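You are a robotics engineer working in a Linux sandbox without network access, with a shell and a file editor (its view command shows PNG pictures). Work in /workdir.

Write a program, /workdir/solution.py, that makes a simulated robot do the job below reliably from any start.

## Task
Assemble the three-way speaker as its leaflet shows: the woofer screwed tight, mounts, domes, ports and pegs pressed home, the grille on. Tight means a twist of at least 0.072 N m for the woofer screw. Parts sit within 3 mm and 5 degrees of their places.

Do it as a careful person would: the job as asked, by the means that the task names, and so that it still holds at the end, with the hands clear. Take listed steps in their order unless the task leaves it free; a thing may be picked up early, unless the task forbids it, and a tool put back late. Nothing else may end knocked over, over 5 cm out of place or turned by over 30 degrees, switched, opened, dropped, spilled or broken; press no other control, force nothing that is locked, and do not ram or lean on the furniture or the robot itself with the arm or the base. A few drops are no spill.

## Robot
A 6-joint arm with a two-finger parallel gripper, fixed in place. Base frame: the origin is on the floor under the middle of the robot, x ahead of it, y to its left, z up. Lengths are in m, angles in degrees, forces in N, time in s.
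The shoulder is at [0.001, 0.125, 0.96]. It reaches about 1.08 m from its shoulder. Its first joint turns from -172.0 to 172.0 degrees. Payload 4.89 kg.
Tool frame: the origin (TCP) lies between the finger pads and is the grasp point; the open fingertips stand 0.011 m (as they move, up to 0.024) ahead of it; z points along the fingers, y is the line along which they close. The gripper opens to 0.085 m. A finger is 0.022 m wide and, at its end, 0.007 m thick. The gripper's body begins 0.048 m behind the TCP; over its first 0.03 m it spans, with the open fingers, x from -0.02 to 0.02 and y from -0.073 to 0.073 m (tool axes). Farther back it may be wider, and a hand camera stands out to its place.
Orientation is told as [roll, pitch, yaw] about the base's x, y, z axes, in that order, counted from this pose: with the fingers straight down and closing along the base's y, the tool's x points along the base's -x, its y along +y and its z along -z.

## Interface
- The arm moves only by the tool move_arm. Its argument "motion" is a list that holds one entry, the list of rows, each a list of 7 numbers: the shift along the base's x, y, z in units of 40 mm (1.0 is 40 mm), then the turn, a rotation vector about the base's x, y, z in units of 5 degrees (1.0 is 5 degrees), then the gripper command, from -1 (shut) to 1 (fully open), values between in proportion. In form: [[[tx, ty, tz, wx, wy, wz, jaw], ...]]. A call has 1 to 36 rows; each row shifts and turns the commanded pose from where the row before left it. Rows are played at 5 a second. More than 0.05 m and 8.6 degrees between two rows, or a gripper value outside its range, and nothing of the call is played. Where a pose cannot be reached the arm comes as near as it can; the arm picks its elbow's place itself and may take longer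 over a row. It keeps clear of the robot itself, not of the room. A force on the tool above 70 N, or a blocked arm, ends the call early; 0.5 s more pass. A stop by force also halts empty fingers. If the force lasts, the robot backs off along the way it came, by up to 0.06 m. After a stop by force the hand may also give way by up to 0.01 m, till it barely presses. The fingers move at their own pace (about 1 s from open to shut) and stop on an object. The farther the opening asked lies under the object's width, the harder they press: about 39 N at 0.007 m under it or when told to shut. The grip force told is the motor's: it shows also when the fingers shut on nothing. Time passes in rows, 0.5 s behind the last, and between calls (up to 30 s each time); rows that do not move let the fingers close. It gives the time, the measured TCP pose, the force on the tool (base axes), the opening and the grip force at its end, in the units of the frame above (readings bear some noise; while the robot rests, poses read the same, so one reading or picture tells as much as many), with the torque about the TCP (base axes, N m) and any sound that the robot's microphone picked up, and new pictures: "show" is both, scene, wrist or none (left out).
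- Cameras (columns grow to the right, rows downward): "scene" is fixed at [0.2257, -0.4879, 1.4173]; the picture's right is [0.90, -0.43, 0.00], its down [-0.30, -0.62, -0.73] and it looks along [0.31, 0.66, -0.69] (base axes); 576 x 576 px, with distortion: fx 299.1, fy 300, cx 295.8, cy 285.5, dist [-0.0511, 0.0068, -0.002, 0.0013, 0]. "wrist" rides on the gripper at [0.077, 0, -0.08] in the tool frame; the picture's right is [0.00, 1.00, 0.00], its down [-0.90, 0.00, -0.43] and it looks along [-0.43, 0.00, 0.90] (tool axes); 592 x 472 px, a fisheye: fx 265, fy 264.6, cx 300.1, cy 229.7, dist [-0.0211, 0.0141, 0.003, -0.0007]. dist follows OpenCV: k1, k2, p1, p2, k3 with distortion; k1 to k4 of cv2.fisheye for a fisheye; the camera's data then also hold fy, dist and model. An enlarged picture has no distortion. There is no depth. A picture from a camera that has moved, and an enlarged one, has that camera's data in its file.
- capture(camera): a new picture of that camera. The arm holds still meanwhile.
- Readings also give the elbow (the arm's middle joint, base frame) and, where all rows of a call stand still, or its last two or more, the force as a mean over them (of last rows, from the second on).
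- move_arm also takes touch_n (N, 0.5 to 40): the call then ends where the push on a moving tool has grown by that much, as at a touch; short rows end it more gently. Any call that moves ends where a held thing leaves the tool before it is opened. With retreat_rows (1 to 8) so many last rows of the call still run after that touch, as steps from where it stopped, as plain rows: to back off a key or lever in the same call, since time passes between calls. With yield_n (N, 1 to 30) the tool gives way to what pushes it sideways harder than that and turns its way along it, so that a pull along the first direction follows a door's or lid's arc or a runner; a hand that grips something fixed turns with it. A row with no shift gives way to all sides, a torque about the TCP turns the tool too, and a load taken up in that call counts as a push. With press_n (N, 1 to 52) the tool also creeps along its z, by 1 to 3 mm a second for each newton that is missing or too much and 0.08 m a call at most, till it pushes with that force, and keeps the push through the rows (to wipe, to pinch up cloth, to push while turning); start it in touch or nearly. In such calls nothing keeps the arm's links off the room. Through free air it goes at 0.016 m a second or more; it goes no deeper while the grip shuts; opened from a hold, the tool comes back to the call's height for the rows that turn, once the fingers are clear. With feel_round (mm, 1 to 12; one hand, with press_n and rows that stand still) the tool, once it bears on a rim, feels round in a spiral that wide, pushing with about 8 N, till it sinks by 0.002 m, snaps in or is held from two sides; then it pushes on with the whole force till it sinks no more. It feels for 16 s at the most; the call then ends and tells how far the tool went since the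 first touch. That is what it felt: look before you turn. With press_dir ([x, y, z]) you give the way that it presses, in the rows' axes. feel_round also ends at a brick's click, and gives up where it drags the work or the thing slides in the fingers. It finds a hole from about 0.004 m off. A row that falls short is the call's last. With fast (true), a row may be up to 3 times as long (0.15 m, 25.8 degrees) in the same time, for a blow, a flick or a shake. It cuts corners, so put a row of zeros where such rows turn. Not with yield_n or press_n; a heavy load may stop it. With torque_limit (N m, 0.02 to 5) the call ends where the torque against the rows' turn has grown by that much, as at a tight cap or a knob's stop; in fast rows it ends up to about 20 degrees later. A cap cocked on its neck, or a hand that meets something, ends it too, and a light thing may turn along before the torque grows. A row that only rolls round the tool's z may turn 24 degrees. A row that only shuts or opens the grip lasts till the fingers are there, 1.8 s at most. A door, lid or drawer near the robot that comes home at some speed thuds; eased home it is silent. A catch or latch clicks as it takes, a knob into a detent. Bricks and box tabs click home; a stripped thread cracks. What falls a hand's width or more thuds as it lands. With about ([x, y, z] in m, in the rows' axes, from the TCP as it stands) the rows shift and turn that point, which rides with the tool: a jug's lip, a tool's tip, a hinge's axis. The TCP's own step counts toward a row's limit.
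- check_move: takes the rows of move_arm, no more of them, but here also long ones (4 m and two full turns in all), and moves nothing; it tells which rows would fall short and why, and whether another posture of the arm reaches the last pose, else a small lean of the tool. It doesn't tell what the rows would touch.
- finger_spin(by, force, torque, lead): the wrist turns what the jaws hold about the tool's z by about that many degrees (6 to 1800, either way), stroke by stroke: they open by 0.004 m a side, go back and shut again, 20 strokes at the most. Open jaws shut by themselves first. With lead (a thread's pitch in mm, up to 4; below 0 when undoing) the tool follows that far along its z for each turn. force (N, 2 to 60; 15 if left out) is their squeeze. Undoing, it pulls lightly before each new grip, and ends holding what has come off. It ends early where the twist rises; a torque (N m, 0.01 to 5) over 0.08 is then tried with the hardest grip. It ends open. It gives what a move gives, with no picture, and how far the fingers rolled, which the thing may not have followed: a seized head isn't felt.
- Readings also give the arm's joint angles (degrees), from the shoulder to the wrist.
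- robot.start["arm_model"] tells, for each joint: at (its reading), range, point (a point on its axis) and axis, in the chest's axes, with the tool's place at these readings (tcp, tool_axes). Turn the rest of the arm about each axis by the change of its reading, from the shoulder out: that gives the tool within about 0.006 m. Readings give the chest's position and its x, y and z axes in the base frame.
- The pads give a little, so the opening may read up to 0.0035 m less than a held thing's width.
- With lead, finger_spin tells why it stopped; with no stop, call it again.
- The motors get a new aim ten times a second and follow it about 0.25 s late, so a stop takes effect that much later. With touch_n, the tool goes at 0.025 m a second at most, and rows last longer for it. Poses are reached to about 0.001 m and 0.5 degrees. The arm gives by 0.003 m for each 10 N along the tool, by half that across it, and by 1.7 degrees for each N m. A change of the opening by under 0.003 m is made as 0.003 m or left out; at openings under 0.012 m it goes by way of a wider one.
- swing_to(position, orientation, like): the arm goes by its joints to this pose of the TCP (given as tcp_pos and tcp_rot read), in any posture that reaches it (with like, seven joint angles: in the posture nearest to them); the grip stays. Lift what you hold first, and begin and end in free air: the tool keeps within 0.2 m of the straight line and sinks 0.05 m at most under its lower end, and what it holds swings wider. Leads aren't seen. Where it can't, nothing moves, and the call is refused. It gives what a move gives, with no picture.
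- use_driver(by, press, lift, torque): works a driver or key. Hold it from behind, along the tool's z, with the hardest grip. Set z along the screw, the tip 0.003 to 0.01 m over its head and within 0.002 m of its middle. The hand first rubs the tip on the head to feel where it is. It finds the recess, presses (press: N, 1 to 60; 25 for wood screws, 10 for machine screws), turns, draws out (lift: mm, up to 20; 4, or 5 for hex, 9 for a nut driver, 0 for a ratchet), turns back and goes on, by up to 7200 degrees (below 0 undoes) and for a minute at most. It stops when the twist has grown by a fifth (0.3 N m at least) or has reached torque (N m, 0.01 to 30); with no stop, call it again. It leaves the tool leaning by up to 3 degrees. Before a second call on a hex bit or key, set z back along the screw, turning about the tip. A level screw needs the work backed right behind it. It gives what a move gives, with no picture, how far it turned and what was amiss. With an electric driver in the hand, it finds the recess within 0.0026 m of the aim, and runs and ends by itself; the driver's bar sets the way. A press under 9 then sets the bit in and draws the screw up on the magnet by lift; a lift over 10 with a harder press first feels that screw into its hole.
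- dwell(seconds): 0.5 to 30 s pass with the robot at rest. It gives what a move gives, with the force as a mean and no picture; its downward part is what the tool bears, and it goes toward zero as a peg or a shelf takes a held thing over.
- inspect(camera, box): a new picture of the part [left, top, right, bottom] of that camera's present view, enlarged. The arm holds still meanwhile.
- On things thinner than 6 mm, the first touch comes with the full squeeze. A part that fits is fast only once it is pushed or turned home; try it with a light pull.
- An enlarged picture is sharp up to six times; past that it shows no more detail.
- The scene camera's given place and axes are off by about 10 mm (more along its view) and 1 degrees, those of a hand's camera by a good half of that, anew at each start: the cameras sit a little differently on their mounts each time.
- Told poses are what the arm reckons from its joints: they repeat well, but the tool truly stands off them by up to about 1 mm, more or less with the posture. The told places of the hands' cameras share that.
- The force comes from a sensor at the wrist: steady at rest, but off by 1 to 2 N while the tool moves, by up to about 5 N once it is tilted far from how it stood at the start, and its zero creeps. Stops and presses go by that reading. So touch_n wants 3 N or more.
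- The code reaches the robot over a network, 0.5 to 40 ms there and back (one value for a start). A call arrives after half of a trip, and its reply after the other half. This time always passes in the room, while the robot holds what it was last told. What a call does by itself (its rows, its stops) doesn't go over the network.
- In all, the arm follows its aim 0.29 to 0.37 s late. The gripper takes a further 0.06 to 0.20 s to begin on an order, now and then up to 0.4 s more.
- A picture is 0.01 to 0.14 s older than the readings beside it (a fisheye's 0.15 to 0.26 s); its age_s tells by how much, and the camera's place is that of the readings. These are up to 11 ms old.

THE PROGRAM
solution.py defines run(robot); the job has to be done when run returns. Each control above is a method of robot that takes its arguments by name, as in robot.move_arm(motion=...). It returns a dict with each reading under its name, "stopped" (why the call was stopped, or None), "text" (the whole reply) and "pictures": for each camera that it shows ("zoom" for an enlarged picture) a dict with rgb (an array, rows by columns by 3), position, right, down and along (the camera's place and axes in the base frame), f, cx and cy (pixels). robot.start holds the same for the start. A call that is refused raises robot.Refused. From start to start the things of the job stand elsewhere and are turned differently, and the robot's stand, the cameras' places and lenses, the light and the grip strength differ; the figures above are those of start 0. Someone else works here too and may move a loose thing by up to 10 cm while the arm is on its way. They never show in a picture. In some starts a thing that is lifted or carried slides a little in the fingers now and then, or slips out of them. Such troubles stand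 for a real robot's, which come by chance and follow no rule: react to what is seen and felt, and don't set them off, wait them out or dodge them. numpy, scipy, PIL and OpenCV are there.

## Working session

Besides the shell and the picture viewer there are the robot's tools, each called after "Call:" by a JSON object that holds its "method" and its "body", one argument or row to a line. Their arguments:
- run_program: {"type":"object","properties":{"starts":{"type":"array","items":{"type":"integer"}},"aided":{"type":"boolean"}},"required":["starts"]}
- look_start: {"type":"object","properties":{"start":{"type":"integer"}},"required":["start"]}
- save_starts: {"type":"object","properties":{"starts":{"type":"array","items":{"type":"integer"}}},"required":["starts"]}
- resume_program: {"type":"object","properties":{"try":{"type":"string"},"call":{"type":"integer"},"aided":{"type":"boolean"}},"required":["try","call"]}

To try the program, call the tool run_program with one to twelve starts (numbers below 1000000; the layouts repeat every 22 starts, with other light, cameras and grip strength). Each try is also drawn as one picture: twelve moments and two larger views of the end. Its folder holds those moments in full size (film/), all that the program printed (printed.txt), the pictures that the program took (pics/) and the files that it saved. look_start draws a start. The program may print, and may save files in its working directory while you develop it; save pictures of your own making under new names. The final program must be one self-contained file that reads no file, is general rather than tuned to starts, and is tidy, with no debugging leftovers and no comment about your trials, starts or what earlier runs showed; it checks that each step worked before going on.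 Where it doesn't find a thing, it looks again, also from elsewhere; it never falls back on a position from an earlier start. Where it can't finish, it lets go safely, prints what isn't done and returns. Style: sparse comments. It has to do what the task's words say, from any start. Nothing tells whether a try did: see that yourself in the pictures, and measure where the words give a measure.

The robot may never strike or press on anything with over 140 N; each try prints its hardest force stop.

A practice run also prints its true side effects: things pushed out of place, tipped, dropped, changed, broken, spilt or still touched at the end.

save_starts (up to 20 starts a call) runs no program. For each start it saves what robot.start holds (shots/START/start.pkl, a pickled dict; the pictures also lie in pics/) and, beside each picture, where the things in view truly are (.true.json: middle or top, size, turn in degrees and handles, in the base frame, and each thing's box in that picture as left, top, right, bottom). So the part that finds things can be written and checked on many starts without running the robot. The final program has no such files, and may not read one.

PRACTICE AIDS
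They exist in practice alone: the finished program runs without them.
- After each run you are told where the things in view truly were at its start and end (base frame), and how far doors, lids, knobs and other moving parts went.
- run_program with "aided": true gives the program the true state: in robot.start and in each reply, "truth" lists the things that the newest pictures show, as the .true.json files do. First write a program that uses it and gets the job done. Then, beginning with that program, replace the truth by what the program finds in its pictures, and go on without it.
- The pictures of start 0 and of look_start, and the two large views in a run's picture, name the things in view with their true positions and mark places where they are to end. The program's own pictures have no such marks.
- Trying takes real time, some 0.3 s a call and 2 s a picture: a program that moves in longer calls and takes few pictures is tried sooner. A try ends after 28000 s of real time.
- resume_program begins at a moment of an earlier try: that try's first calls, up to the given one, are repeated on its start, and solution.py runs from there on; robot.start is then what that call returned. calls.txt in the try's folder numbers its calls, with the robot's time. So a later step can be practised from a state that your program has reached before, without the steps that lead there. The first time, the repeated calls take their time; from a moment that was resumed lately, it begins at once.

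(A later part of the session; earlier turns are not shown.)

```bash
cd /workdir && sed -n 560,1080p solution.py
```

```text
    straddle: tuple = ()        # (height, opening) at which the fingertips bear on it
    spare_grips: tuple = ()     # these serve only to move it

    @cached_property
    def rests(self):
        """The poses in which it can rest on a level surface; the first is how it is laid out."""
        if not isinstance(self.shape, Lathe):
            return [pose()]
        lying, inverted = self.shape.lying(), pose(FINGERS_DOWN, UP * self.shape.height)
        return [lying, pose(), inverted] if self.shape.height > self.shape.width else [pose(), lying, inverted]


def cup(body, flange, bore, height):
    return Lathe((0, 0), (body - 1, 0), (body, 1), (body, height - 6), (flange, height - 6), (flange, height),
                 (bore, height), (bore, 3), (0, 3))


def dome(body, flange, recess, height):
    return Lathe((0, 0), (body - 1, 0), (body, 1), (body, height - 8), (flange, height - 8), (flange, height - 1),
                 (flange - 1, height), (recess, height), (recess - 1.5, height - 1.5), (0, height - 1.5))


def block(length, pitch, radius):
    return Board((length, 37, 20), [(pitch * (k - 1.5), 0, radius) for k in range(4)])


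PEG_HOLES = [(126 * sx, 66 * sy) for sx, sy in CORNERS]
SCREW_HOLES = [(-62 + 37 * sx, 37 * sy) for sx, sy in CORNERS]
PORT_HOLES = [(68, 49), (68, -49)]
CABINET_HOLES = ([(x, y, 4.1) for x, y in PEG_HOLES] + [(x, y, 2.5) for x, y in SCREW_HOLES]
                 + [(x, y, 13.1) for x, y in PORT_HOLES] + [(-62, 0, 38.2), (24, 0, 26.1), (100, 0, 18.1)])

CABINET = Kind("cabinet", Board((280, 160, 76), CABINET_HOLES, symmetry=1), "wood")
BLOCKS = [Kind("peg block", block(172, 42, 4.4), "wood"), Kind("screw block", block(141, 34, 2.8), "wood")]
WOOFER = Kind("woofer", Woofer(), "grey", 1, [(-62, 0, 32.5)], 0.0435, 0.041, (0.0,), [(0.056, 0.02)])
SCREW = Kind("screw", Lathe((0, 0), (1.8, 0), (2.4, 0.6), (2.4, 16), (4.5, 16), (4.5, 18.9), (3.3, 20.1), (0, 20.1)),
             "steel", 4, [(x, y, 64) for x, y in SCREW_HOLES], 0.016, 0.004, (0.0085, 0.0105), [(0.0172, 0.009)], (),
             [(0.004, 0.0048)])
MOUNTS = [Kind("midrange mount", cup(26, 30, 23, 40), "black", 1, [(24, 0, 42)], 0.034, 0.012, (0.003, 0.012),
               [(0.038, 0.06)], (0.040, 0.042), [(0.008, 0.052)]),
          Kind("tweeter mount", cup(18, 22, 15, 30), "black", 1, [(100, 0, 52)], 0.024, 0.01, (0.003, 0.012),
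               [(0.028, 0.044)], (0.030, 0.028), [(0.008, 0.036)])]
DOMES = [Kind("midrange dome", dome(22.5, 28, 17, 34), "grey", 1, [(24, 0, 56)], 0.026, 0.01, (0.003, 0.012),
              [(0.031, 0.056)], (0.034, 0.037), [(0.006, 0.045)]),
         Kind("tweeter dome", dome(14.5, 20, 12, 24), "grey", 1, [(100, 0, 66)], 0.016, 0.006, (0.003, 0.008),
              [(0.021, 0.04)], (0.024, 0.025), [(0.005, 0.029)])]
PORT = Kind("port", Lathe((10, 0), (12, 0), (13, 1), (13, 45), (17.5, 45), (17.5, 53), (10, 53)), "grey", 2,
            [(x, y, 31) for x, y in PORT_HOLES], 0.045, 0.015, (0.003, 0.012, 0.022), [(0.049, 0.035)], (0.053, 0.02),
            [(0.012, 0.026), (0.028, 0.026)])
PEG = Kind("peg", Lathe((0, 0), (3.1, 0), (3.9, 0.8), (3.9, 10), (6.9, 10), (6.9, 40), (2.9, 40), (2.9, 48), (1.2, 51),
                        (0, 51)),
           "brass", 4, [(x, y, 66) for x, y in PEG_HOLES], 0.010, 0.003, (0.003,), [(0.026, 0.0138), (0.034, 0.0138)],
           (0.040, 0.02), [(0.017, 0.0138), (0.004, 0.0078), (0.045, 0.0058)])
GRILLE = Kind("grille", Board((280, 160, 10), [(x, y, 3.3) for x, y in PEG_HOLES],
                              [(0, 29.3 * k, 112, 10.3) for k in range(-2, 3)]),
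              "walnut", 1, [(0, 0, 106)], 0.011, 0.0085, (0.0,), [(0.006, 0.038)], (0.010, 0.022))
PARTS = [WOOFER, SCREW, *MOUNTS, *DOMES, PORT, PEG, GRILLE]


@dataclass(eq=False)
class Thing:
    kind: Kind
    T: np.ndarray
    seat: np.ndarray = None     # its seat in the cabinet's frame, once it is in its hole
    views: list = field(default_factory=list)

    @property
    def centre(self):
        return apply(self.T, self.kind.shape.middle)

    @property
    def skin(self):
        return apply(self.T, self.kind.shape.skin)

    @property
    def lying(self):
        return abs(self.T[2, 2]) < 0.7

    def distance(self, points):
        return self.kind.shape.distance(apply(inverse(self.T), points))

    def unhidden(self, points, eye):
        ray = unit(eye - points)
        keep = norm(np.cross(self.centre - points, ray)) > self.kind.shape.radius
        if not keep.all():
            keep[~keep] = self.kind.shape.unhidden(apply(inverse(self.T), points[~keep]), apply(inverse(self.T), eye))
        return keep


# ---------------------------------------------------------------- the robot's own shape

CAMERA_MOUNT = pose(axes(vec(-0.4305, 0, 0.9026), vec(0, 1, 0)), vec(0.077, 0, -0.08))
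PAD_WIDTH = 0.022


def fingertip(opening):
    """How far the fingertips stand ahead of the TCP."""
    return np.interp(opening, [0, 0.012, 0.02, 0.04, 0.06, 0.085], [0.0241, 0.0244, 0.0242, 0.0225, 0.0189, 0.0111])


@cache
def hand_balls(opening):
    """Centres and radii, in the tool's frame, of balls that fill the fingers and the hand."""
    half, tip = opening * 500, fingertip(opening) * 1000
    pad = [(x, y, 0, 0) for x in (-11, -5.5, 0, 5.5, 11) for y in (0, 7.2)]
    pad += [(x, y, -z, 0) for x in (-11, 11) for y in (0, 7.2) for z in (5, 10, 16, 24)]
    pad += [(x, 3.6, -z, 3.6) for x in (-7.4, 0, 7.4) for z in (3.6, 9, 15, 22, 30)]
    carrier = [(x, y, -z, 0) for x in (-7, 0, 7) for y, z in ((12, 5.5), (13.7, 9), (13.7, 14), (13.7, 20), (13.7, 27))]
    joint = [(x, y, -z, 8) for x in (-5.5, 5.5) for y, z in ((7, 33), (14.5, 42), (24, 50))]
    finger = np.array(pad + carrier + joint) + (0, half, tip, 0)
    links = [np.linspace((x, half + 7, tip - 46, 9), (x, 13, -78, 9), 3) for x in (-12, 12)]
    links.append(np.linspace((0, half + 24, tip - 54, 14), (0, max(54, 44 + half / 2.2), -82, 14), 3))
    side = np.vstack([finger, *links])
    palm = [(0, y, z, 23) for y in (-22, 0, 22) for z in (-68, -88)]
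    body = [(0, 0, -z, 42) for z in (118, 145, 172, 200)] + [(79, 0, -96, 23), (52, 0, -106, 12), (-35, 0, -97, 25)]
    balls = np.vstack([side, side * (1, -1, 1, 1), palm, body]) / 1000
    return balls[:, :3], balls[:, 3]


def hide_hand(view, opening):
    tool = view.told @ inverse(view.lens.mount)
    points, radii = hand_balls(round(opening, 4))
    cube = np.array(list(product((-1, 1), repeat=3)))
    boxes = apply(tool, points)[:, None] + (0.85 * radii[:, None, None] + 0.0015) * cube @ tool[:3, :3].T
    in_pad = radii < 0.004
    for side in (1, -1):
        view.cover(view.clear, boxes[(radii == 0) & (points[:, 1] * side > 0)].reshape(-1, 3), 0)
        view.cover(view.clear, boxes[~in_pad & (radii < 0.015) & (points[:, 1] * side > 0)
                                     & (points[:, 2] > -0.1)].reshape(-1, 3), 0)
    view.cover(view.clear, apply(tool, cube * (0.022, 0.075, 0.03) + (0, 0, -0.076)), 0)


class Kinematics:
    LIMITS = np.array([[-168, 168], [-93, 110], [14, 158], [-62, 268], [15, 165], [-171, 171]]) * DEGREE
    BALL_RADII = np.repeat([0.052, 0.05, 0.05, 0.052, 0.06], [2, 3, 3, 6, 1])

    def __init__(self, start):
        model = start["arm_model"]
        points, spindles = np.array(model["point"]), np.array(model["axis"])
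        across = unit(spindles[1])
        self.base = points[0] + np.array(start["chest position"])
        self.upper = norm(np.cross(points[3] - points[1], across))
        self.fore = norm(np.cross(points[4] - points[3], across))
        self.offset = (points[5] - points[0]) @ across
        self.link = abs((points[6] - points[5]) @ spindles[5])
        self.hand = abs((np.array(model["tcp"]) - points[5]) @ spindles[6])
        self.refused = []

    def solve(self, T):
        """Joint angles for tool poses, and which of the poses can be reached."""
        x, z = T[..., :3, 0], T[..., :3, 2]
        wrist = T[..., :3, 3] - self.hand * z - self.base
        radius = np.maximum(norm(wrist[..., :2]), self.offset)
        q1 = wrap(azimuth(wrist) - np.arcsin(self.offset / radius))
        out, across = heading(q1), heading(q1 + math.pi / 2)
        link = unit(np.cross(z, across))
        a, h = dot(wrist - self.link * link, out), (wrist - self.link * link)[..., 2]
        bend = np.clip((a * a + h * h - self.upper ** 2 - self.fore ** 2) / (2 * self.upper * self.fore), -1, 1)
        q3 = np.arccos(bend)
        q2 = np.arctan2(a, h) - np.arctan2(self.fore * np.sin(q3), self.upper + self.fore * bend)
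        q4 = q2 + q3 + np.arctan2(link[..., 2], dot(link, out))
        q6 = np.arctan2(dot(np.cross(x, link), z), -dot(link, x))
        joints = np.stack([q1, q2, q3, q4, angle_between(z, across), q6], -1)
        within = ((joints > self.LIMITS[:, 0]) & (joints < self.LIMITS[:, 1])).all(-1)
        folded = joints[..., 4] > (142 + 18 * np.sin(q6 - 62 * DEGREE) ** 2) * DEGREE
        for posture in self.refused:
            within &= np.abs(joints - posture).max(-1) > 7 * DEGREE
        return joints, within & ~folded & (radius > 0.3)

    def chain(self, joints):
        q1, q2, q3, q4, q5, q6 = np.moveaxis(joints[..., None], -2, 0)
        out, across = heading(q1[..., 0]), heading(q1[..., 0] + math.pi / 2)
        upper, fore, link = (out * np.sin(a) + UP * np.cos(a) for a in (q2, q2 + q3, q2 + q3 - q4 + math.pi / 2))
        z = np.cross(across, link) * np.sin(q5) + across * np.cos(q5)
        elbow = self.base + self.upper * upper
        inner = elbow + self.fore * fore
        middle = inner + self.offset * across
        outer = middle + self.link * link
        x = -link * np.cos(q6) - np.cross(z, link) * np.sin(q6)
        return pose(axes(z, x), outer + self.hand * z), (elbow, inner, middle, outer), (across, link, z)

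    def forward(self, joints):
        return self.chain(joints)[0]

    def path(self, stops):
        """Tool poses, one for each row, that lead by the joints through these poses or as near as can be."""
        joints, path = self.solve(np.array(stops))[0], []
        joints[1:-1] = np.clip(joints[1:-1], *self.LIMITS.T)
        for a, b in zip(joints, joints[1:]):
            fine = self.forward(np.linspace(a, b, 25))
            shift, angle = gap(fine[:-1], fine[1:])
            effort = np.r_[0, np.cumsum(np.maximum(shift / 0.046, angle / (8 * DEGREE)))]
            if effort[-1] > 0.01:
                marks = np.linspace(0, effort[-1], math.ceil(effort[-1]) + 1)
                shares = np.interp(marks, effort, np.linspace(0, 1, 25))
                path += list(self.forward(a + np.r_[shares[1:], 1][:, None] * (b - a)))
        return np.array(path + [stops[-1]])

    def balls(self, joints):
        """Centres of balls that fill the wrist and the forearm."""
        _, (elbow, inner, middle, outer), (across, link, z) = self.chain(joints)
        centres = [outer - 0.015 * z, outer + 0.03 * z, middle - 0.015 * link, middle + 0.02 * link,
                   middle + 0.055 * link, inner - 0.015 * across, inner + 0.03 * across, inner + 0.08 * across]
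        return np.stack(centres + [inner + (elbow - inner) * k / 7 for k in range(1, 8)], -2)


# ---------------------------------------------------------------- what is on the bench

def grid(xs, ys, zs):
    return np.stack(np.meshgrid(xs, ys, zs, indexing="ij"), -1)


@cache
def templates(kind, rest):
    """The cell size, the height of the outline, and (yaw, kernel) of a kind seen from above."""
    shape, T = kind.shape, kind.rests[rest]
    lying = abs(T[2, 2]) < 0.7
    cell, margin = np.clip(shape.radius / 12, 0.001, 0.004), max(0.003, 0.1 * min(shape.width, 0.1))
    span = np.arange(-int((shape.radius + margin) / cell), int((shape.radius + margin) / cell) + 1) * cell
    skin, middle = apply(T, shape.skin), apply(T, shape.middle)
    spread = norm(skin[:, :2] - middle[:2])
    height = middle[2] if lying else skin[spread > 0.85 * spread.max(), 2].max()
    period, steps = (2 * math.pi, 20) if lying else (2 * math.pi / max(shape.symmetry, 1), 1)
    if shape.symmetry:
        steps = int(period * shape.radius / 0.018) + 1
    levels = np.linspace(0, 2 * middle[2], 13) if isinstance(shape, Lathe) else [height - 0.001]
    points, kernels = grid(span, span, levels), []
    for yaw in np.arange(steps) * period / steps:
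        distance = shape.distance(apply(inverse(spun(yaw) @ shifted(T, -level(middle))), points)).min(-1)
        inside, around = distance <= 0.0002, (distance > cell / 2) & (distance < margin + cell / 2)
        kernels.append((yaw, (inside / inside.sum() - around / around.sum()).astype(np.float32)))
    return cell, height, kernels


def landing(eye, points, height):
    """Where the lines of sight through these points meet a level plane."""
    return eye + (points - eye) * ((eye[2] - height) / np.maximum(eye[2] - points[..., 2:], 1e-6))


def sightings(kind, rest, view, support, overhang=None):
    """(pose, score) of the places where a picture looks like this kind resting on the support."""
    cell, height, kernels = templates(kind, rest)
    below = view.eye[2] - support(view.eye[None])[0]
    middle = view.eye + view.camera[:3, 2] * below / max(-view.camera[2, 2], 0.4)
    extent = min(400 * view.pixel_size(middle), 0.8)
    span = np.linspace(-extent, extent, 40)
    coarse = grid(middle[0] + span, middle[1] + span, middle[2:]).reshape(-1, 3)
    coarse = coarse[view.sees(coarse)]
    if not len(coarse):
        return []
    low, high = coarse.min(0) - kind.shape.radius, coarse.max(0) + kind.shape.radius
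    spots = grid(np.arange(low[0], high[0], cell), np.arange(low[1], high[1], cell), [0.0])[:, :, 0]
    spots[..., 2] = support(spots)
    image = view.shows(kind.colour, spots + UP * height)
    if image.sum() < 0.3 * (kernels[0][1] > 0).sum():
        return []
    floor = image * overhang(view, spots + UP * height) if overhang else 0 * image
    scores = np.array([cv2.filter2D(image - floor, -1, kernel, borderType=cv2.BORDER_CONSTANT)
                       + (0.55 * cv2.filter2D(floor, -1, np.maximum(kernel, 0)) if floor.any() else 0)
                       for _, kernel in kernels])
    best, which = scores.max(0), scores.argmax(0)
    peaks = np.argwhere((best > 0.3) & (best >= ndimage.maximum_filter(best, len(kernels[0][1]) // 3 | 1)))
    T = shifted(kind.rests[rest], -level(apply(kind.rests[rest], kind.shape.middle)))
    return [(spun(kernels[which[i, j]][0], spots[i, j]) @ T, best[i, j]) for i, j in peaks]


def cabinet_poses(view):
    """(pose, quality) of what may be the cabinet, at whatever height the bench is, best first."""
    seen = [entry for height in np.arange(0.6, 0.9, 0.03)
            for entry in sightings(CABINET, 0, view, lambda spots: np.full(spots.shape[:-1], height))]
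    fits = [fit(CABINET.shape, T @ spun(half_turn), [view], on_plane(0.01, 0.05, 0.02))
            for T, _ in sorted(seen, key=second, reverse=True)[:8] for half_turn in (0, math.pi)]
    return sorted(fits, key=second, reverse=True)


def share_of(material, points, views):
< truncated lines 277-280 >
...twists):
    """The pose near the thing's own at which the most of it has its colour in all the pictures."""
    arms, random = thing.skin[::len(thing.skin) // 80 + 1] - thing.centre, np.random.default_rng(0)
    states = np.zeros((1, len(twists)))
    for scatter in (1, 0.5, 0.25, 0.12):
        states = np.repeat(states, 600 // len(states), 0)
        states = states + scatter * random.normal(size=states.shape)
        moves = states @ twists
        points = apply(pose(turn(moves[:, 3:]), thing.centre + moves[:, :3]), arms)
        score = sum(np.where(view.sees(points), view.shows(thing.kind.colour, points), 0.7).mean(1) for view in views)
        states = states[np.argsort(0.004 * dot(states, states) - score)[:15]]
    return twisted(thing.T, states[0] @ twists, thing.centre)


class Bench:
    """The bench top, the things on it that are recognised, and the space that the others may fill."""
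    CELL, SPAN, TALLEST = 0.006, 0.78, 0.33
    ORIGIN = vec(-SPAN, -0.06, 0)

    def __init__(self, cabinet, base, views):
        self.cabinet, self.things, self.base, self.top = cabinet, [cabinet], base, cabinet.T[2, 3]
        span = np.arange(-0.9, 0.9, 0.01)
        spots = grid(cabinet.T[0, 3] + span, cabinet.T[1, 3] + span, [self.top])[:, :, 0]
        votes = sum(view.shows("mat", spots) for view in views)
        labels, _ = ndimage.label(ndimage.binary_opening(votes > 1.5, np.ones((3, 3))))
        mat = spots[labels == np.bincount(labels[labels > 0]).argmax()]
        corners = cv2.boxPoints(cv2.minAreaRect(mat[:, :2].astype(np.float32)))
        along = max(corners[1] - corners[0], corners[2] - corners[1], key=norm)
        back = unit(vec(-along[1], along[0], 0))
        back *= np.sign(back @ (cabinet.centre - base))
        front, rear = np.percentile((mat - cabinet.T[:3, 3]) @ back, [0.1, 99.9])
        self.frame = pose(axes(UP, np.cross(back, UP)), cabinet.T[:3, 3] + back * front)
        self.depth = rear - front
        size = vec(self.SPAN, self.depth + 0.03, self.TALLEST + 0.06) - self.ORIGIN
        self.filled, self.field = np.zeros(np.ceil(size / self.CELL).astype(int), bool), None
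        self.refuted = []

    def centres(self, cells):
        """The places of cells of the clutter's grid, given by their flat indices."""
        return apply(self.frame, self.ORIGIN + self.CELL * np.column_stack(np.unravel_index(cells, self.filled.shape)))

    def move_cabinet(self, T):
        change = T @ inverse(self.cabinet.T)
        for thing in self.things:
            if thing.seat is not None or thing is self.cabinet:
                thing.T = change @ thing.T

    def holds(self, points, margin=0.0):
        local = apply(inverse(self.frame), points)
        return (local[..., 1] > margin) & (local[..., 1] < self.depth - margin) & (np.abs(local[..., 0]) < self.SPAN)

    def overhang(self, view, points):
        """Which of the points are seen against the floor."""
        return apply(inverse(self.frame), landing(view.eye, points, self.top))[..., 1] < 0.003

    def spots(self, pitch, margin=0.0):
        """A grid over the bench top."""
        local = grid(np.arange(-self.SPAN, self.SPAN, pitch), np.arange(margin, self.depth - margin, pitch), [0.0])
        return apply(self.frame, local.reshape(-1, 3))

    def tiles(self):
        """The middles of patches that together cover the bench round the cabinet, in an order to visit them."""
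        spots = self.spots(0.01)
        spots = spots[(norm(spots - self.cabinet.centre) < 0.6) & (norm(level(spots - self.base)) < 1.08)]
        tiles, _ = kmeans2(spots, len(spots) // 500 + 1, 30, minit="++", seed=1)
        bearings = wrap(azimuth(tiles - self.base) - azimuth(self.cabinet.centre - self.base))
        return list(tiles[np.argsort(np.where(norm(level(tiles - self.base)) > 0.8, bearings, 9 - bearings))])

    def seated(self, kind):
        return [thing for thing in self.things if thing.kind is kind and thing.seat is not None]

    def loose(self, kind):
        return [thing for thing in self.things if thing.kind is kind and thing.seat is None]

    def board_under(self, points, skip=None):
        """The height of the bench, or of the board, under these points."""
        heights = np.full(points.shape[:-1], self.top)
        for thing in self.things:
            if isinstance(thing.kind.shape, Board) and thing is not skip:
                x, y, _ = np.moveaxis(np.abs(apply(inverse(thing.T), points)), -1, 0)
                over = (x < thing.kind.shape.half[0]) & (y < thing.kind.shape.half[1])
                heights[over] = np.maximum(heights[over], thing.T[2, 3] + thing.kind.shape.height)
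        return heights

    def look_through(self, view, points, *images):
        """Which points are seen against the bench, which against the bare mat, and the images' values there."""
        mat = cv2.erode((view.colour("mat") > 127).astype(np.uint8), np.ones((2, 2), np.uint8))
        layers = np.dstack([view.clear, mat, *images]).astype(np.float32)
        clear, mat, *values = lookup(layers, np.round(view.project(points))).T
        behind, seen = landing(view.eye, points, self.top), (clear > 0) & (points[:, 2] < view.eye[2])
        told = seen & (apply(inverse(self.frame), behind)[:, 1] > 0.015)
        return told, seen & (mat > 0) & self.holds(behind, -0.02), *values

    def carve(self, views):
        """Keeps as clutter the space through which no picture shows the mat or a recognised thing."""
        filled = np.zeros_like(self.filled)
        filled[..., :round(self.TALLEST / self.CELL)] = True
        balance = np.zeros(filled.shape, np.int8)
        for view in views:
            known = np.zeros(view.clear.shape, np.float32)
            for thing in sorted(self.things, key=lambda thing: thing.centre[2]):
                if view.sees(thing.skin).any():
                    view.cover(known, thing.skin, float(thing.skin[:, 2].max()))
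            known = cv2.dilate(known, np.ones((5, 5), np.uint8))
            for cells in np.array_split(np.flatnonzero(filled), filled.sum() // 100000 + 1):
                points = self.centres(cells)
                told, empty, height = self.look_through(view, points, known)
                balance.flat[cells] += np.where(height > 0, -1 * (points[:, 2] > height), 1).astype(np.int8) * told
                filled.flat[cells] = ~empty
        filled &= balance >= 2
        footprint = ndimage.binary_opening(filled[..., 1:3].all(-1), np.ones((2, 2)))
        labels, _ = ndimage.label(filled & ndimage.binary_dilation(footprint)[..., None])
        self.filled = (labels > 0) & np.isin(labels, labels[footprint, 1])
        self.measure_clutter()

    def trim(self, view):
        """Drops the clutter through which a picture shows the mat."""
        self.filled[self.filled.copy()] = ~self.look_through(view, self.centres(np.flatnonzero(self.filled)))[1]
        self.measure_clutter()

    def unclutter(self, things):
        """Drops the small heaps of clutter that have turned out to be these things."""
        labels, _ = ndimage.label(self.filled)
        spots = self.centres(np.flatnonzero(self.filled))
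        away = np.min([norm(level(spots - thing.centre)) - thing.kind.shape.radius for thing in things], 0)
        self.filled &= np.isin(labels, labels[self.filled][away > 0.03])
        self.measure_clutter()

    def measure_clutter(self):
        """Works out the distance to the clutter, and to the wall behind the bench, for every cell."""
        self.filled[:, int((self.depth - self.ORIGIN[1]) / self.CELL) + 1:] = True
        self.field = ((ndimage.distance_transform_edt(~self.filled) - 0.5) * self.CELL).astype(np.float32)

    def clearance(self, points, radii, skip=(), cap=0.02):
        """For each row of balls, the least gap to the clutter and the things; the bench top is left out."""
        index = (apply(inverse(self.frame), points).reshape(-1, 3) - self.ORIGIN) / self.CELL
        gaps = ndimage.map_coordinates(self.field, index.T, order=1, mode="nearest")
        radii = np.broadcast_to(radii, points.shape[:-1]).ravel()
        gaps = np.minimum(gaps + np.maximum(-index[:, 1], 0) * self.CELL - radii, cap)
        flat = points.reshape(-1, 3)
        low = np.flatnonzero(flat[:, 2] - radii < self.top + 0.14)
        spots, reach = flat[low].astype(np.float32), (radii[low] + cap).astype(np.float32)
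        for thing in self.things:
            if thing not in skip:
                offsets = spots - thing.centre.astype(np.float32)
                near = low[np.einsum("ij,ij->i", offsets, offsets) < (reach + thing.kind.shape.radius) ** 2]
                gaps[near] = np.minimum(gaps[near], thing.distance(flat[near]) - radii[near])
        return gaps.reshape(points.shape[:-1]).min(-1)

    def best_views(self, thing, views, count=3):
        others = [other for other in self.things if other is not thing]
        probes = thing.skin[::max(len(thing.kind.shape.skin) // 24, 1)]
        ranked = []
        for view in views:
            shown = view.sees(probes)
            for other in others if shown.any() else ():
                shown &= other.unhidden(probes + UP * 0.002, view.eye)
            if shown.mean() > 0.4:
                ranked.append((view.pixel_size(thing.centre) / shown.mean() ** 2, len(ranked), view))
        return [view for cost, _, view in sorted(ranked)[:count] if cost < 3 * min(ranked)[0]]

    def neighbours(self, thing, margin=0.0):
        return [other for other in self.things if other is not thing
                and norm(other.centre - thing.centre) < other.kind.shape.radius + thing.kind.shape.radius + margin]

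    def perched(self, thing):
        return thing.lying and self.board_under(thing.skin, thing).max() > self.top + 0.005

    def refit(self, thing, views, slide, spin, afresh=False):
        """Fits a resting thing to the pictures; gives its pose and the share of its outline that was found."""
        shape, starts, perched = thing.kind.shape, [thing.T], self.perched(thing)
        twists = on_plane(slide, spin if thing.lying or shape.symmetry else 1e-6, 1e-6)
        wider = on_plane(0.15 * shape.radius, 0.15, 1e-6)
        ray, across = unit(views[0].eye - thing.centre), unit(np.cross(UP, thing.T[:3, 2]))
        if perched:
            twists = np.vstack([twists, freedoms([ray * 0.0015], [across * 0.08])])
            wider = np.vstack([wider, freedoms([ray * 0.008], [across * 0.25])])
        elif afresh and shape.width > 0.02:
            twists = np.vstack([twists, freedoms([ray * 0.001])])
        if afresh and thing.lying:
            starts.append(match_colour(thing, views, wider))
            if perched:
                flat = align(thing.T[:3, 2], level(thing.T[:3, 2]) + UP * thing.kind.rests[0][2, 2])
                low = landing(views[0].eye, thing.centre, self.top + apply(thing.kind.rests[0], shape.middle)[2])
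                starts.append(shifted(swivelled(thing.T, flat, thing.centre), low - thing.centre))
            for T in starts[:]:
                on_bench = apply(T, shape.skin)[:, 2].max() < self.top + shape.width + 0.002
                end_for_end = turn(math.pi * (UP if on_bench else unit(UP - T[:3, 2] * T[2, 2])))
                starts.append(swivelled(T, end_for_end, apply(T, shape.middle)))
        T, quality = max((fit(shape, T, views, twists, self.neighbours(thing, 0.06)) for T in starts), key=second)
        sunk = max(self.top - apply(T, shape.skin)[:, 2].min(), 0) if perched else (thing.T - T)[2, 3]
        return shifted(T, ray * sunk / max(ray[2], 0.5)), quality

    def upended(self, thing, views):
        """(pose, quality) for a turned part standing on either end about where it was thought to be."""
        shape, support = thing.kind.shape, self.board_under(thing.centre[None], thing)[0]
        reach = 0.6 * shape.radius * (thing.T[:3, 2] if thing.lying else unit(views[0].eye - thing.centre))
        for rest, side in product(thing.kind.rests, (-1, 0, 1)):
            if abs(rest[2, 2]) > 0.7 and abs(rest[2, 2] - thing.T[2, 2]) > 0.5:
                T = shifted(rest, level(thing.centre + side * reach) + UP * support)
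                yield fit(shape, T, views, on_plane(0.2 * shape.radius, 1e-6, 1e-6), self.neighbours(thing, 0.06))

    def footing(self, thing, views):
        """How much of what surrounds a thing is the mat or a board."""
        around = thing.centre + 1.15 * thing.kind.shape.radius * heading(np.arange(0, 6.28, 0.2))
        on_board = np.mean(self.board_under(around, thing) > self.top + 0.005)
        return max(share_of("mat", around, views), on_board * self.perched(thing))

    def overlaps(self, thing):
        return any((other.distance(thing.skin) < -0.002).mean() > 0.12 or norm(other.centre - thing.centre) < 0.006
                   for other in self.neighbours(thing))

    def in_line(self, thing, view):
        """Whether a picture shows a known thing of the same kind just there."""
        ray = unit(thing.centre - view.eye)
        return any(norm(np.cross(other.centre - view.eye, ray)) < 0.4 * thing.kind.shape.radius
                   for other in self.things if other.kind is thing.kind)

    def missing(self, kind):
        return kind.count - sum(thing.kind is kind for thing in self.things)

    def matches(self, kind, rest, views):
        """(thing, score) for the likeliest places of a kind in the pictures."""
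        small, radius = kind.shape.width < 0.03, kind.shape.radius
        seen = [(T, score, view) for view in views if (view.fisheye is None) == small
                for T, score in sightings(kind, rest, view, self.board_under, self.overhang)]
        least_quality, least_footing = (0.18, 0.55) if kind is SCREW else (0.42, 0.1)
        least_likeness = 0.65 if isinstance(kind.shape, Lathe) and not small else 0.3
        tried, budget = [], 2 * self.missing(kind) + 5
        for T, score, view in sorted(seen, key=second, reverse=True):
            thing = Thing(kind, T)
            if (any(norm(thing.centre - centre) < 0.7 * radius for centre in tried) or not self.holds(thing.centre, -0.01)
                    or self.footing(thing, [view]) < least_footing or self.overlaps(thing)):
                continue
            thing.views = [view] + [other for other in self.best_views(thing, views) if other is not view][:2]
            slide, spin = 0.0008 + 0.03 * radius, min(0.1, 0.005 / radius)
            thing.T, quality = self.refit(thing, thing.views, slide, spin)
            if thing.lying and quality > 0.12 and share_of(kind.colour, thing.skin, thing.views) > 0.2:
                thing.T, quality = self.refit(thing, thing.views, slide, spin, afresh=True)
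            footing, remote = self.footing(thing, thing.views), max(norm(thing.centre - self.cabinet.centre) - 0.5, 0)
            likeness = share_of(kind.colour, thing.skin, thing.views)
            mistakes = sum(other is kind and norm(thing.centre - centre) < 0.012 for other, centre in self.refuted)
```

```bash
cd /workdir && sed -n 1080,1560p solution.py
```

```text
            mistakes = sum(other is kind and norm(thing.centre - centre) < 0.012 for other, centre in self.refuted)
            if (quality > least_quality and footing > least_footing and likeness > least_likeness and mistakes < 2
                    and not self.in_line(thing, view)):
                yield thing, score + quality - (1 - footing) * (kind is SCREW) - 2 * remote
            tried.append(thing.centre)
            budget -= 1
            if not budget:
                return

    def detect(self, kinds, views, rest=0):
        """Adds the best matches of these kinds to the things, as far as any are missing."""
        found = [entry for kind in kinds if self.missing(kind) and rest < len(kind.rests)
                 for entry in self.matches(kind, rest, views)]
        for thing, _ in sorted(found, key=second, reverse=True):
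            if self.missing(thing.kind) and not self.overlaps(thing):
                self.things.append(thing)


# ---------------------------------------------------------------- planning

HOVER = 0.06
STEEPEST = 68 * DEGREE
SPINS = np.arange(24) * 15 * DEGREE
# Spots on the pads, in mm from their side and from their tip, and the cost of so small a bite.
BITES = {11: 0, 7: 0.08, 4.5: 0.25, 3.7: 0.4, 3: 0.55, 2.4: 0.9}
USUAL_SPOTS = [(11, bite) for bite in (11, 7, 4.5, 3.7, 3)] + [(bite, bite) for bite in (7, 4.5, 3)]
ALL_SPOTS = list(product((11, 7, 4.5, 3, 2.4), (7, 4.5, 3.7, 3, 2.4)))


@dataclass(eq=False)
class Grasp:
    G: np.ndarray               # the tool's pose in the thing's frame
    width: float
    opening: float
    cost: float


def pad_on(point, rotation, opening, across=0.0, depth=0.0):
    """The tool pose that has a spot of the pads, counted from the middle of their tips, at this point."""
    return pose(rotation, point - rotation @ vec(across, 0, fingertip(opening) - depth))


def tilted(angle):
    """The hand leaning by this angle; its camera is on the lower side where the angle is positive."""
    return turn(vec(0, -angle, 0)) @ FINGERS_DOWN


def lowest_point(tool, opening):
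    points, radii = hand_balls(opening)
    return (apply(tool, points)[..., 2] - radii).min(-1)


def way_out(tools):
    """The steepest way up that lies in the plane of the pads."""
    closing = tools[..., :3, 1]
    return unit(UP - closing * closing[..., 2:])


def symmetries(shape):
    return spun(np.arange(shape.symmetry) * 2 * math.pi / shape.symmetry if shape.symmetry else SPINS)


def endwise_holds(kind):
    """(point, width, rotation, cost, contacts) for taking a lying part by its two ends, also somewhat askew."""
    shape = kind.shape
    for side, skew, tilt in product((90, -90), (0, 9, -9, 17, -17, 26, -26), np.arange(-7, 8) * 7.5):
        rotation = kind.rests[0][:3, :3].T @ turn(UP * (side + skew) * DEGREE) @ tilted(tilt * DEGREE)
        closing = rotation[:, 1]
        low, high = (sign * (shape.profile @ (norm(closing[:2]), sign * closing[2])).max() / 1000 for sign in (-1, 1))
        point = shape.middle + closing * ((low + high) / 2 - shape.middle @ closing)
        ends = shape.middle + np.outer((-1, 1), kind.rests[0][0, :3] * shape.height / 2)
        yield point, round(float(high - low), 4), rotation, 0.4 + 0.02 * abs(skew), ends


@cache
def grasps(kind, awkward=False):
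    """Grasps that suit the fitting of a part, or awkward ones that will do to fetch it out of a corner."""
    shape, turned = kind.shape, isinstance(kind.shape, Lathe)
    tilts = np.arange(-21, 22) * 7.5 * DEGREE if turned else np.arange(-7, 8) * 6 * DEGREE
    twirls = SPINS[:6] if shape.symmetry == 4 else [0.0]
    grips = [*kind.grips, *kind.spare_grips] if awkward else kind.grips
    holds = [(UP * height, width, turn(UP * twirl) @ tilted(tilt), 0.3 * (tilt < -0.2), [UP * height])
             for (height, width), tilt, twirl in product(grips, tilts, twirls)]
    if awkward and turned and shape.height > shape.width:
        holds += endwise_holds(kind)
    spots = sorted({(side * (11 - edge), depth, BITES[edge] + BITES[depth])
                    for (edge, depth), side in product(ALL_SPOTS if awkward else USUAL_SPOTS, (1, -1))})
    found = []
    for (point, width, rotation, cost, contacts), (slack, slack_cost) in product(holds, ((0.011, 0), (0.005, 0.7))):
        opening = round(width + slack, 4)
        Gs = np.array([pad_on(point, rotation, width, across / 1000, depth / 1000) for across, depth, _ in spots])
        shut, spread = ((shape.distance(apply(Gs, points)) - radii).min(1)
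                        for points, radii in map(hand_balls, (width, opening)))
        x, _, z = np.moveaxis(apply(inverse(Gs), contacts), -1, 0)
        bite = np.minimum(PAD_WIDTH / 2 - np.abs(x), fingertip(width) - z).min(1)
        found += [Grasp(G, width, opening, cost + slack_cost + spot[2])
                  for G, spot, free in zip(Gs, spots, (spread > 0.0012) & (shut > -0.0008) & (bite > 0.001)) if free]
    return found


def blindness(grasp):
    """The cost of a grasp with which the camera sees the part's hole too nearly edge on."""
    eye = (grasp.G @ CAMERA_MOUNT)[:3, 3]
    return 3 * ramp(angle_between(eye, UP), 66 * DEGREE, 86 * DEGREE)


class Planner:
    def __init__(self, kinematics, bench):
        self.kinematics, self.bench = kinematics, bench
        self.spurned = []       # grasps with which the present step has gone wrong

    def gaps(self, tools, joints, opening, skip=(), load=None, cap=0.01):
        """For each tool pose, how near the hand, its load and the wrist come to anything but the bench top."""
        points, radii = hand_balls(opening)
        if load is not None:
            points, radii = np.vstack([points, load]), np.r_[radii, np.zeros(len(load))]
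        points = np.concatenate([apply(tools, points), self.kinematics.balls(joints)], 1)
        radii = np.r_[radii, self.kinematics.BALL_RADII]
        return self.bench.clearance(points, radii, skip, cap), (points[..., 2] - radii).min(1) - self.bench.top

    def prices(self, tools, openings, skip=(), touching=False, rise=HOVER):
        """The cost of working at each tool pose with the fingers at these openings; infinite where it can't be."""
        shape, tools = tools.shape[:-2], tools.reshape(-1, 4, 4)
        costs = np.full(len(tools), np.inf)
        lean = angle_between(tools[:, :3, 2], -UP)
        joints, ok = self.kinematics.solve(tools)
        raised, reachable = self.kinematics.solve(shifted(tools, rise * way_out(tools)))
        ok &= (lean < STEEPEST) & reachable
        floor = -0.0003 if touching else 0.001
        ok[ok] = lowest_point(tools[ok], min(openings)) > self.bench.top + floor
        costs[ok] = (0.5 * (lean / (45 * DEGREE)) ** 2 + 0.6 * ramp(joints[:, 2], 35 * DEGREE, 14 * DEGREE)
                     + 2 * np.abs(tools[:, 2, 1]))[ok]
        for opening in sorted(openings, reverse=True):
            for part in np.array_split(np.flatnonzero(ok), ok.sum() // 1500 + 1) if ok.any() else ():
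                around, above = self.gaps(tools[part], joints[part], opening, skip, cap=0.006)
                ok[part] = (around > 0.0004) & (above > floor)
                costs[part] += (0.6 * ramp(around, 0.006, 0.0004) + 0.6 * ramp(around, 0.0018, 0.0004)
                                + 0.2 * ramp(above, 0.003, 0.001) * (not touching))
        if ok.any():
            wrists = self.kinematics.balls(np.array([joints[ok], (joints + raised)[ok] / 2, raised[ok]]))
            room = self.bench.clearance(wrists, self.kinematics.BALL_RADII, skip, cap=0.012).min(0)
            costs[ok] += np.where(room > 0.0004, 1.5 * ramp(room, 0.012, 0.0004), np.inf)
        return np.where(ok, costs, np.inf).reshape(shape)

    def table(self, options, poses, thing, rise=HOVER):
        """Prices for each of these grasps with the thing at each of these poses."""
        costs = np.full((len(options), len(poses)), np.inf)
        for openings in {(grasp.width, grasp.opening) for grasp in options}:
            rows = [k for k, grasp in enumerate(options) if (grasp.width, grasp.opening) == openings]
            tools = poses @ np.array([options[k].G for k in rows])[:, None]
            costs[rows] = self.prices(tools, openings, [thing], thing.kind is SCREW, rise)
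        return costs

    def effort(self, A, tools):
        travel = np.abs(self.kinematics.solve(tools)[0] - self.kinematics.solve(A)[0])
        return 0.08 * travel.max(-1) + 0.02 * travel.sum(-1)

    def picks(self, thing, here, awkward=False):
        """(grasp, cost, the thing's pose as the grasp has it) for every way of taking a thing, cheapest first."""
        options, T = grasps(thing.kind, awkward), thing.T
        if thing.lying:
            T = pose(axes(T[:3, 2], -UP), T[:3, 3])
        poses = T @ symmetries(thing.kind.shape)
        costs = self.table(options, poses, thing) + self.effort(here, poses @ np.array([g.G for g in options])[:, None])
        for failure in self.spurned:
            costs[[abs(g.width - failure.width) < 0.002 and gap(g.G, failure.G)[1] < 0.2 for g in options]] += 0.5
        found = [(grasp, row.min() + grasp.cost, poses[row.argmin()]) for grasp, row in zip(options, costs)]
        return sorted((entry for entry in found if np.isfinite(entry[1])), key=second)

    def seatings(self, kind, seat):
        """The poses in which a part may be let go over its seat, and the cost of each."""
        poses = [self.bench.cabinet.T @ pose(position=seat + UP * rise) @ symmetries(kind.shape) for rise in kind.release]
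        return np.concatenate(poses), np.repeat(0.8 * np.arange(len(poses)), len(poses[0]))

    def transfer(self, thing, picks, targets, target_costs):
        """The cheapest (pick, cost, target) that takes a thing to one of the target poses, or None."""
        best = None
        for first in range(0, len(picks), 40):
            batch = picks[first:first + 40]
            if best and batch[0][1] > best[1]:
                break
            costs = self.table([pick[0] for pick in batch], targets, thing, thing.kind.travel + 0.02) + target_costs
            for (grasp, cost, start), row in zip(batch, costs):
                if np.isfinite(row.min()):
                    row = row + cost + self.effort(start @ grasp.G, targets @ grasp.G)
                    if not best or row.min() < best[1]:
                        best = (grasp, cost, start), row.min(), targets[row.argmin()]
        return best

    def parking(self, thing, count=6):
        """Free places on the bench, within easy reach and not far from the thing."""
        bench, radius = self.bench, thing.kind.shape.radius
        spots = bench.spots(0.02, radius + 0.02)
        room = bench.clearance(spots[:, None] + UP * 0.012, radius, [thing], cap=0.08)
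        costs = (-25 * room + 2 * norm(spots - thing.centre) + 3 * norm(spots - bench.cabinet.centre)
                 + 4 * np.abs(norm(level(spots - bench.base)) - 0.66))
        costs[(room < 0.012) | (norm(level(spots - thing.centre)) < 0.03)] = np.inf
        while count and np.isfinite(costs.min()):
            spot, count = spots[costs.argmin()], count - 1
            costs[norm(spots - spot) < 0.07] = np.inf
            yield spot

    def restings(self, kind, spot):
        """Poses in which a part can be put down at a spot, its top toward the robot first."""
        toward = azimuth(self.bench.base - spot)
        for rest in kind.rests[:1 if kind.rests[0][2, 2] < 0.7 else 2]:
            rest = shifted(rest, -level(apply(rest, kind.shape.middle)))
            for yaw in (0, 45, -45, 90, -90) if kind.shape.symmetry or rest[2, 2] < 0.7 else (0,):
                yield spun(toward + yaw * DEGREE, spot + UP * 0.0005) @ rest

    def direct(self, thing, seat, here):
        picks = [(grasp, cost + blindness(grasp), T) for grasp, cost, T in self.picks(thing, here)]
        return self.transfer(thing, sorted(picks, key=second), *self.seatings(thing.kind, seat))

    def relay(self, thing, picks, seat=None):
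        """A transfer to a free place; with a seat, its cost includes that of going on from there to the seat."""
        plans, before = [], thing.T
        slants, costs = vec(*(angle_between(pick[0].G[:3, 2], UP) for pick in picks)), vec(*map(second, picks))
        for spot in self.parking(thing) if picks else ():
            for T in self.restings(thing.kind, spot + UP * 0.004 * (thing.kind is SCREW and before[2, 2] < -0.7)):
                poses, leans = T @ symmetries(thing.kind.shape), np.abs(slants - angle_between(T[:3, 2], -UP))
                apt = np.sort(np.argsort(costs + 9 * ramp(leans, 45 * DEGREE, 90 * DEGREE))[:40])
                plan = self.transfer(thing, [picks[k] for k in apt], poses, np.zeros(len(poses)))
                if plan and seat is None:
                    return plan
                if plan:
                    thing.T = T
                    onward, thing.T = self.direct(thing, seat, plan[2] @ plan[0][0].G), before
                    plans += [(plan[0], 0.5 * plan[1] + onward[1], plan[2])] if onward else []
            if len(plans) > 3:
                break
        return min(plans, key=second, default=None)

    def course(self, thing, seat, here, patience):
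        """The next transfer for a thing and whether it leads to the seat; a relay has to save more than `patience`."""
        plan = self.direct(thing, seat, here)
        if plan and plan[1] < 2.5 + patience:
            return plan, True
        picks = self.picks(thing, here)
        if not picks or picks[0][1] > 1.5:
            picks = self.picks(thing, here, awkward=True)
        relay = self.relay(thing, picks, seat)
        return (plan, True) if plan and (not relay or plan[1] < relay[1] + patience) else (relay, False)

    def shove(self, thing, here):
        """The tool poses between which the shut fingers push a thing out into the open."""
        bench, options = self.bench, []
        G = np.array([pad_on(np.zeros(3), tilted(tilt), 0.0, across)
                      for tilt, across in product(vec(0, 12, -12, 20, -20, 30, -30) * DEGREE, vec(0, 4, -4, 7, -7) / 1000)])
        heights = bench.top + 0.0012 - lowest_point(G, 0.0)
        G = shifted(G, UP * heights[:, None])[heights < min(thing.centre[2], bench.top + 0.007) - 0.0005]
        for yaw, length in product(np.arange(120) * 3 * DEGREE, (0.025, 0.045, 0.065)):
            way = heading(yaw + math.pi / 2)
            track = thing.skin + way * np.linspace(0.005, length, 6)[:, None, None]
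            room = bench.clearance(track, 0.0, [thing], cap=0.025)
            if room.min() > -0.0005 and bench.holds(track[-1], 0.02).all():
                rear = ((thing.centre - thing.skin) @ way).max() + 0.014
                stops = level(thing.centre) + way * np.linspace(-rear - 0.005, length - rear, 4)[:, None]
                tools = spun(yaw, stops)[:, None] @ G
                costs = self.prices(tools, [0.0], [thing]).max(0) + self.effort(here, tools[0]) - 200 * room[-1]
                costs += 10 * length + 20 * max(norm(level(stops[-1] - bench.base)) - 0.85, 0)
                options.append((tools[[0, -1], costs.argmin()], costs.min()))
        options = sorted((option for option in options if np.isfinite(option[1])), key=second)
        if not options:
            raise Trouble(f"the {thing.kind.name} cannot be got at")
        return next((tools for tools, _ in options[:60:4] if self.frees(thing, tools)), options[0][0])

    def frees(self, thing, tools):
        """Whether a thing can be taken once it has been pushed from one tool pose to the other."""
        before, push = thing.T, (tools[1] - tools[0])[:3, 3]
        thing.T = shifted(before, push - 0.005 * unit(push))
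        picks, thing.T = self.picks(thing, tools[1], awkward=True), before
        return bool(picks) and picks[0][1] < 2.2

    def viewpoint(self, target, distance, here, opening, skip=(), load=None, unlike=None):
        """A tool pose from which the camera has a clear view of the target."""
        rays = np.array([UP * math.cos(tilt) + heading(bearing) * math.sin(tilt)
                         for tilt, bearing in product(vec(8, 22, 36, 50) * DEGREE, SPINS[::2])])
        sight = target + rays[:, None] * np.linspace(0.03, distance, 14)[:, None]
        costs = 1.5 * angle_between(rays, UP) + 3 * (self.bench.clearance(sight, 0.004, skip) < 0)
        if unlike is not None:
            costs += 2.5 * ramp(angle_between(rays, unlike - target), 35 * DEGREE, 15 * DEGREE)
        cameras = pose(axes(-rays[:, None], heading(SPINS[::2])), (target + rays * distance)[:, None])
        tools = (cameras @ inverse(CAMERA_MOUNT)).reshape(-1, 4, 4)
        joints, ok = self.kinematics.solve(tools)
        ok &= np.minimum(*self.gaps(tools, joints, opening, skip, load, cap=0.03)) > 0.02
        costs = np.where(ok, np.repeat(costs, cameras.shape[1]) + 2 * self.effort(here, tools), np.inf)
        if not ok.any():
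            raise Trouble("no place to look from")
        return tools[costs.argmin()]

    def route(self, A, B, opening, skip=(), load=None, upright=None):
        """The tool's poses, row by row, on a free way from A to B; `upright` is a tool axis to keep near plumb."""
        def raised(T, height, pull):
            return shifted(T, UP * max(height - T[2, 3], 0) + pull * unit(level(self.bench.base - T[:3, 3])))

        def least_gaps(tools):
            return np.minimum(*self.gaps(tools, self.kinematics.solve(tools)[0], opening, skip, load, cap=0.035))

        def roomier(T):
            options = shifted(T, 0.04 * unit(heading(SPINS[::2]) + UP * vec(0.2, 1)[:, None, None]).reshape(-1, 3))
            return options[np.where(self.kinematics.solve(options)[1], least_gaps(options), -1).argmax()]

        def ways():
            heights = self.bench.top + vec(0.1, 0.14, 0.18, 0.23, 0.29, 0.36, 0.44)
            yield A, B
            for h in heights:
                yield A, raised(A, h, 0), raised(B, h, 0), B
            for pull, h in product((0.06, 0.14, 0.25), heights):
                yield (A, raised(A, min(h, A[2, 3] + 0.04), 0), raised(A, h, pull), raised(B, h, pull),
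                       raised(B, min(h, B[2, 3] + 0.04), 0), B)
            for (C, D), pull, h in product([(roomier(A), roomier(B))], (0, 0.14), heights):
                yield A, C, raised(C, h, pull), raised(D, h, pull), D, B

        ends, judged = least_gaps(np.array([A, B])), []
        for way in ways():
            path = self.kinematics.path(way)
            gaps = least_gaps(path)
            away = [norm(path[:, :3, 3] - T[:3, 3]) + 0.1 * gap(path, T)[1] for T in (A, B)]
            near_ends = np.minimum(*(end - 0.3 * abs(end) - 0.001 + 0.2 * run for end, run in zip(ends, away)))
            margin = np.where(gaps >= near_ends, 0.03, gaps).min()
            if upright is not None and angle_between(path[:, :3, :3] @ upright, UP).max() > 25 * DEGREE:
                margin = min(margin, 0.006)
            if margin > 0.022:
                return path
            judged.append((path, margin))
        path, margin = max(judged, key=second)
        if margin < min(0.003, ends.min() - 0.003):
            raise Trouble("no free way")
        return path

    def bearing(self, frames, opening, here, skip=(), frame_costs=0.0):
        """The tool pose in which the fingertips bear on the origin of one of these level frames."""
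        G = np.array([pad_on(np.zeros(3), tilted(tilt), opening, np.sign(tilt) * PAD_WIDTH / 2)
                      for tilt in vec(0, 12, -12, 22, -22, 32, -32, 42, -42) * DEGREE])
        tools = frames @ G[:, None]
        costs = (self.prices(shifted(tools, UP * 0.003), [opening], skip, rise=0.035) + self.effort(here, tools)
                 + 3 * angle_between(tools[..., :3, 2], -UP) + frame_costs)
        if not np.isfinite(costs.min()):
            raise Trouble("the fingertips cannot be brought to bear")
        return tools.reshape(-1, 4, 4)[costs.argmin()]

    def stroke(self, screw, foot, opening):
        """The tool pose, fingertips at a screw's foot, from which it turns the farthest clockwise, and how far."""
        yaws, options = -np.arange(48) * 7.5 * DEGREE, []
        for tilt in vec(0, 6, -6, 10, -10, 14, -14, 19, -19, 24, -24) * DEGREE:
            G = pad_on(np.zeros(3), tilted(tilt), opening, np.sign(tilt) * (PAD_WIDTH / 2 - 0.0025))
            tools = spun(yaws, foot - UP * lowest_point(G, opening)) @ G
            free = np.isfinite(self.prices(shifted(tools, UP * 0.0025), [opening], [screw], rise=0.025))
            runs = [np.argmin(np.r_[np.roll(free, -first), False]) for first in range(len(free))]
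            sweep = (max(runs) - 1) * 7.5 * DEGREE
            options.append(((tools[np.argmax(runs)], sweep), min(sweep, 2.0) - 2.5 * abs(tilt) - 9 * (sweep < 0.5)))
        (tool, sweep), _ = max(options, key=second)
        if sweep < 0.5:
            raise Trouble("the screw cannot be reached to turn it")
        return tool, sweep


# ---------------------------------------------------------------- driving the arm

def straight(A, B, step=0.045):
    shift, angle = gap(A, B)
    count = max(math.ceil(max(shift / step, angle / (8 * DEGREE))), 1)
    return list(between(A, B, np.arange(1, count + 1) / count))


class Arm:
    def __init__(self, robot):
        self.robot, self.kinematics = robot, Kinematics(robot.start)
        self.lens, self.opening = Lens(mat_tint([robot.start["pictures"]["wrist"]])), MAX_OPENING
        self.biases, self.mount_readings = [np.zeros(3)], []
        self.read(robot.start)
        self.fisheye = self.view(robot.start["pictures"]["wrist"])
        self.aim = self.T

    def read(self, reply):
        self.reply, self.width = reply, round(float(np.clip(reply["grip_width"], 0, MAX_OPENING)), 4)
        rotation = Rotation.from_euler("xyz", reply["tcp_rot"], degrees=True).as_matrix() @ FINGERS_DOWN
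        self.T = pose(rotation, reply["tcp_pos"] + np.median(self.biases[-25:], 0))

    def view(self, picture):
        view = View(picture, self.lens)
        if len(self.biases) < 36:
            self.locate_camera(view)
        hide_hand(view, self.width)
        self.T = view.told @ inverse(self.lens.mount)
        self.biases.append(self.T[:3, 3] - self.reply["tcp_pos"])
        return view

    def locate_camera(self, view):
        """Tells a shift of the camera on the hand from a bias of the pose readings, which does not turn with the hand."""
        tool = view.told @ inverse(CAMERA_MOUNT)
        self.mount_readings.append(np.column_stack([tool[:3, :3], np.eye(3), tool[:3, 3] - self.reply["tcp_pos"]]))
        system = np.vstack([*self.mount_readings, 0.1 * np.eye(3, 7, 3)])
        shift = np.linalg.lstsq(system[:, :6], system[:, 6], rcond=None)[0][:3]
        self.lens.mount = shifted(CAMERA_MOUNT, shift * (norm(shift) > 0.0007))

    def wide(self):
        return self.view(self.robot.capture(camera="wrist")["pictures"]["wrist"])

    def zoom(self, point, radius):
        self.fisheye.told = self.T @ self.lens.mount
        rim = self.fisheye.project(point + radius * heading(np.arange(4) * math.pi / 2) @ self.fisheye.told[:3, :3].T)
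        size = vec(*self.fisheye.clear.shape[::-1]) - 1
        low = np.clip(rim.min(0), 0, size - 40)
        box = np.r_[low, np.clip(rim.max(0), low + 40, size)]
        return self.view(self.robot.inspect(camera="wrist", box=box.round().astype(int).tolist())["pictures"]["zoom"])

    def move(self, poses, **guards):
        """Plays a row for each pose; gives the reason for a stop."""
        for first in range(0, len(poses), 36):
            chain = np.array([self.aim, *poses[first:first + 36]])
            turns = rotvec_of(chain[1:, :3, :3] @ np.swapaxes(chain[:-1, :3, :3], 1, 2))
            jaws = np.full(len(turns), np.clip(2 * self.opening / MAX_OPENING - 1, -1, 1))
            rows = np.column_stack([np.diff(chain[:, :3, 3], axis=0) / 0.04, turns / (5 * DEGREE), jaws])
            self.read(self.robot.move_arm(motion=[rows.round(5).tolist()], **guards))
            # Rows go on from the arm's own aim, about which its true pose scatters; a stop resets that aim.
            shift, angle = gap(self.T, chain[-1])
            astray = self.reply["stopped"] or shift > 0.0013 or angle > DEGREE
            self.aim = self.T if astray else between(chain[-1], self.T, 0.3 * (np.abs(rows[:, :6]).max() > 1e-4))
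            if self.reply["stopped"]:
                break
        return self.reply["stopped"]

    def glide(self, poses):
        """Moves through free air and comes to rest."""
        for _ in range(4):
            stop = self.move([*poses, poses[-1], poses[-1]])
            # Open fingers that have only borne on a part are also told that it has left them.
            if stop and not ("left the tool" in stop and self.opening > 0):
                raise Trouble(stop.split(";")[0])
            shifts, angles = gap(np.array(poses), self.T)
            if not stop and shifts[-1] < 0.003:
                return
            nearest = (shifts + 0.1 * angles).argmin()
            poses = [*straight(self.aim, poses[nearest]), *poses[nearest + 1:]]
        self.kinematics.refused.append(self.kinematics.solve(poses[-1])[0])
        raise Trouble("the arm fell short")

    def settle(self, B, weights, tolerance):
        """Aims at B again until the tool is that near, along the axes that count."""
        for _ in range(4):
            if norm((self.T - B)[:3, 3] * weights) > tolerance:
                self.move([B])

    def shift(self, offset):
        self.glide(straight(self.aim, shifted(self.aim, offset)))

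    def lower(self, B, force, way=UP, gently=(0.006, 0.0)):
        """Comes down to B along `way`, gently between two heights over it; gives the distance left at a touch."""
        height = max((self.aim - B)[:3, 3] @ way, 0.001)
        above, high, low = (shifted(B, way * rise) for rise in np.clip((height, *gently), 0, height))
        poses = straight(self.aim, above) + straight(above, high, 0.02) + straight(high, low, 0.0015)
        stop = self.move([*poses, *straight(low, B, 0.02)], touch_n=force)
        return max((self.T - B)[:3, 3] @ way, 1e-6) if stop else 0.0

    def feel(self, force, radius):
        """Feels round, so many mm wide, for the hole on whose rim the held part bears; tells whether it sank in."""
        stop = self.move([self.aim] * 5, press_n=force, press_dir=[0, 0, -1], feel_round=radius)
        return "sank" in str(stop) or "snap" in str(self.reply.get("heard"))

    def push(self, force):
        """Presses straight down; tells whether something snapped home."""
        self.move([self.aim] * 7, press_n=force, press_dir=[0, 0, -1])
        return "snap" in str(self.reply.get("heard"))

    def grip(self, opening):
        if abs(opening - self.opening) > 0.001:
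            self.opening = opening
            self.move([self.aim])


class Ratchet:
    """Turns a screw with the fingertips, stroke by stroke, just clear of the face that its head closes on."""
    OPENING, LEAD, CLEARANCE, STEP = 0.016, 0.0008, 0.0004, 23 * DEGREE

    def __init__(self, arm, start, foot):
        self.arm, self.start, self.foot = arm, start, foot
        self.angle = 0.0

    def poses(self, first, last, step, rise):
```

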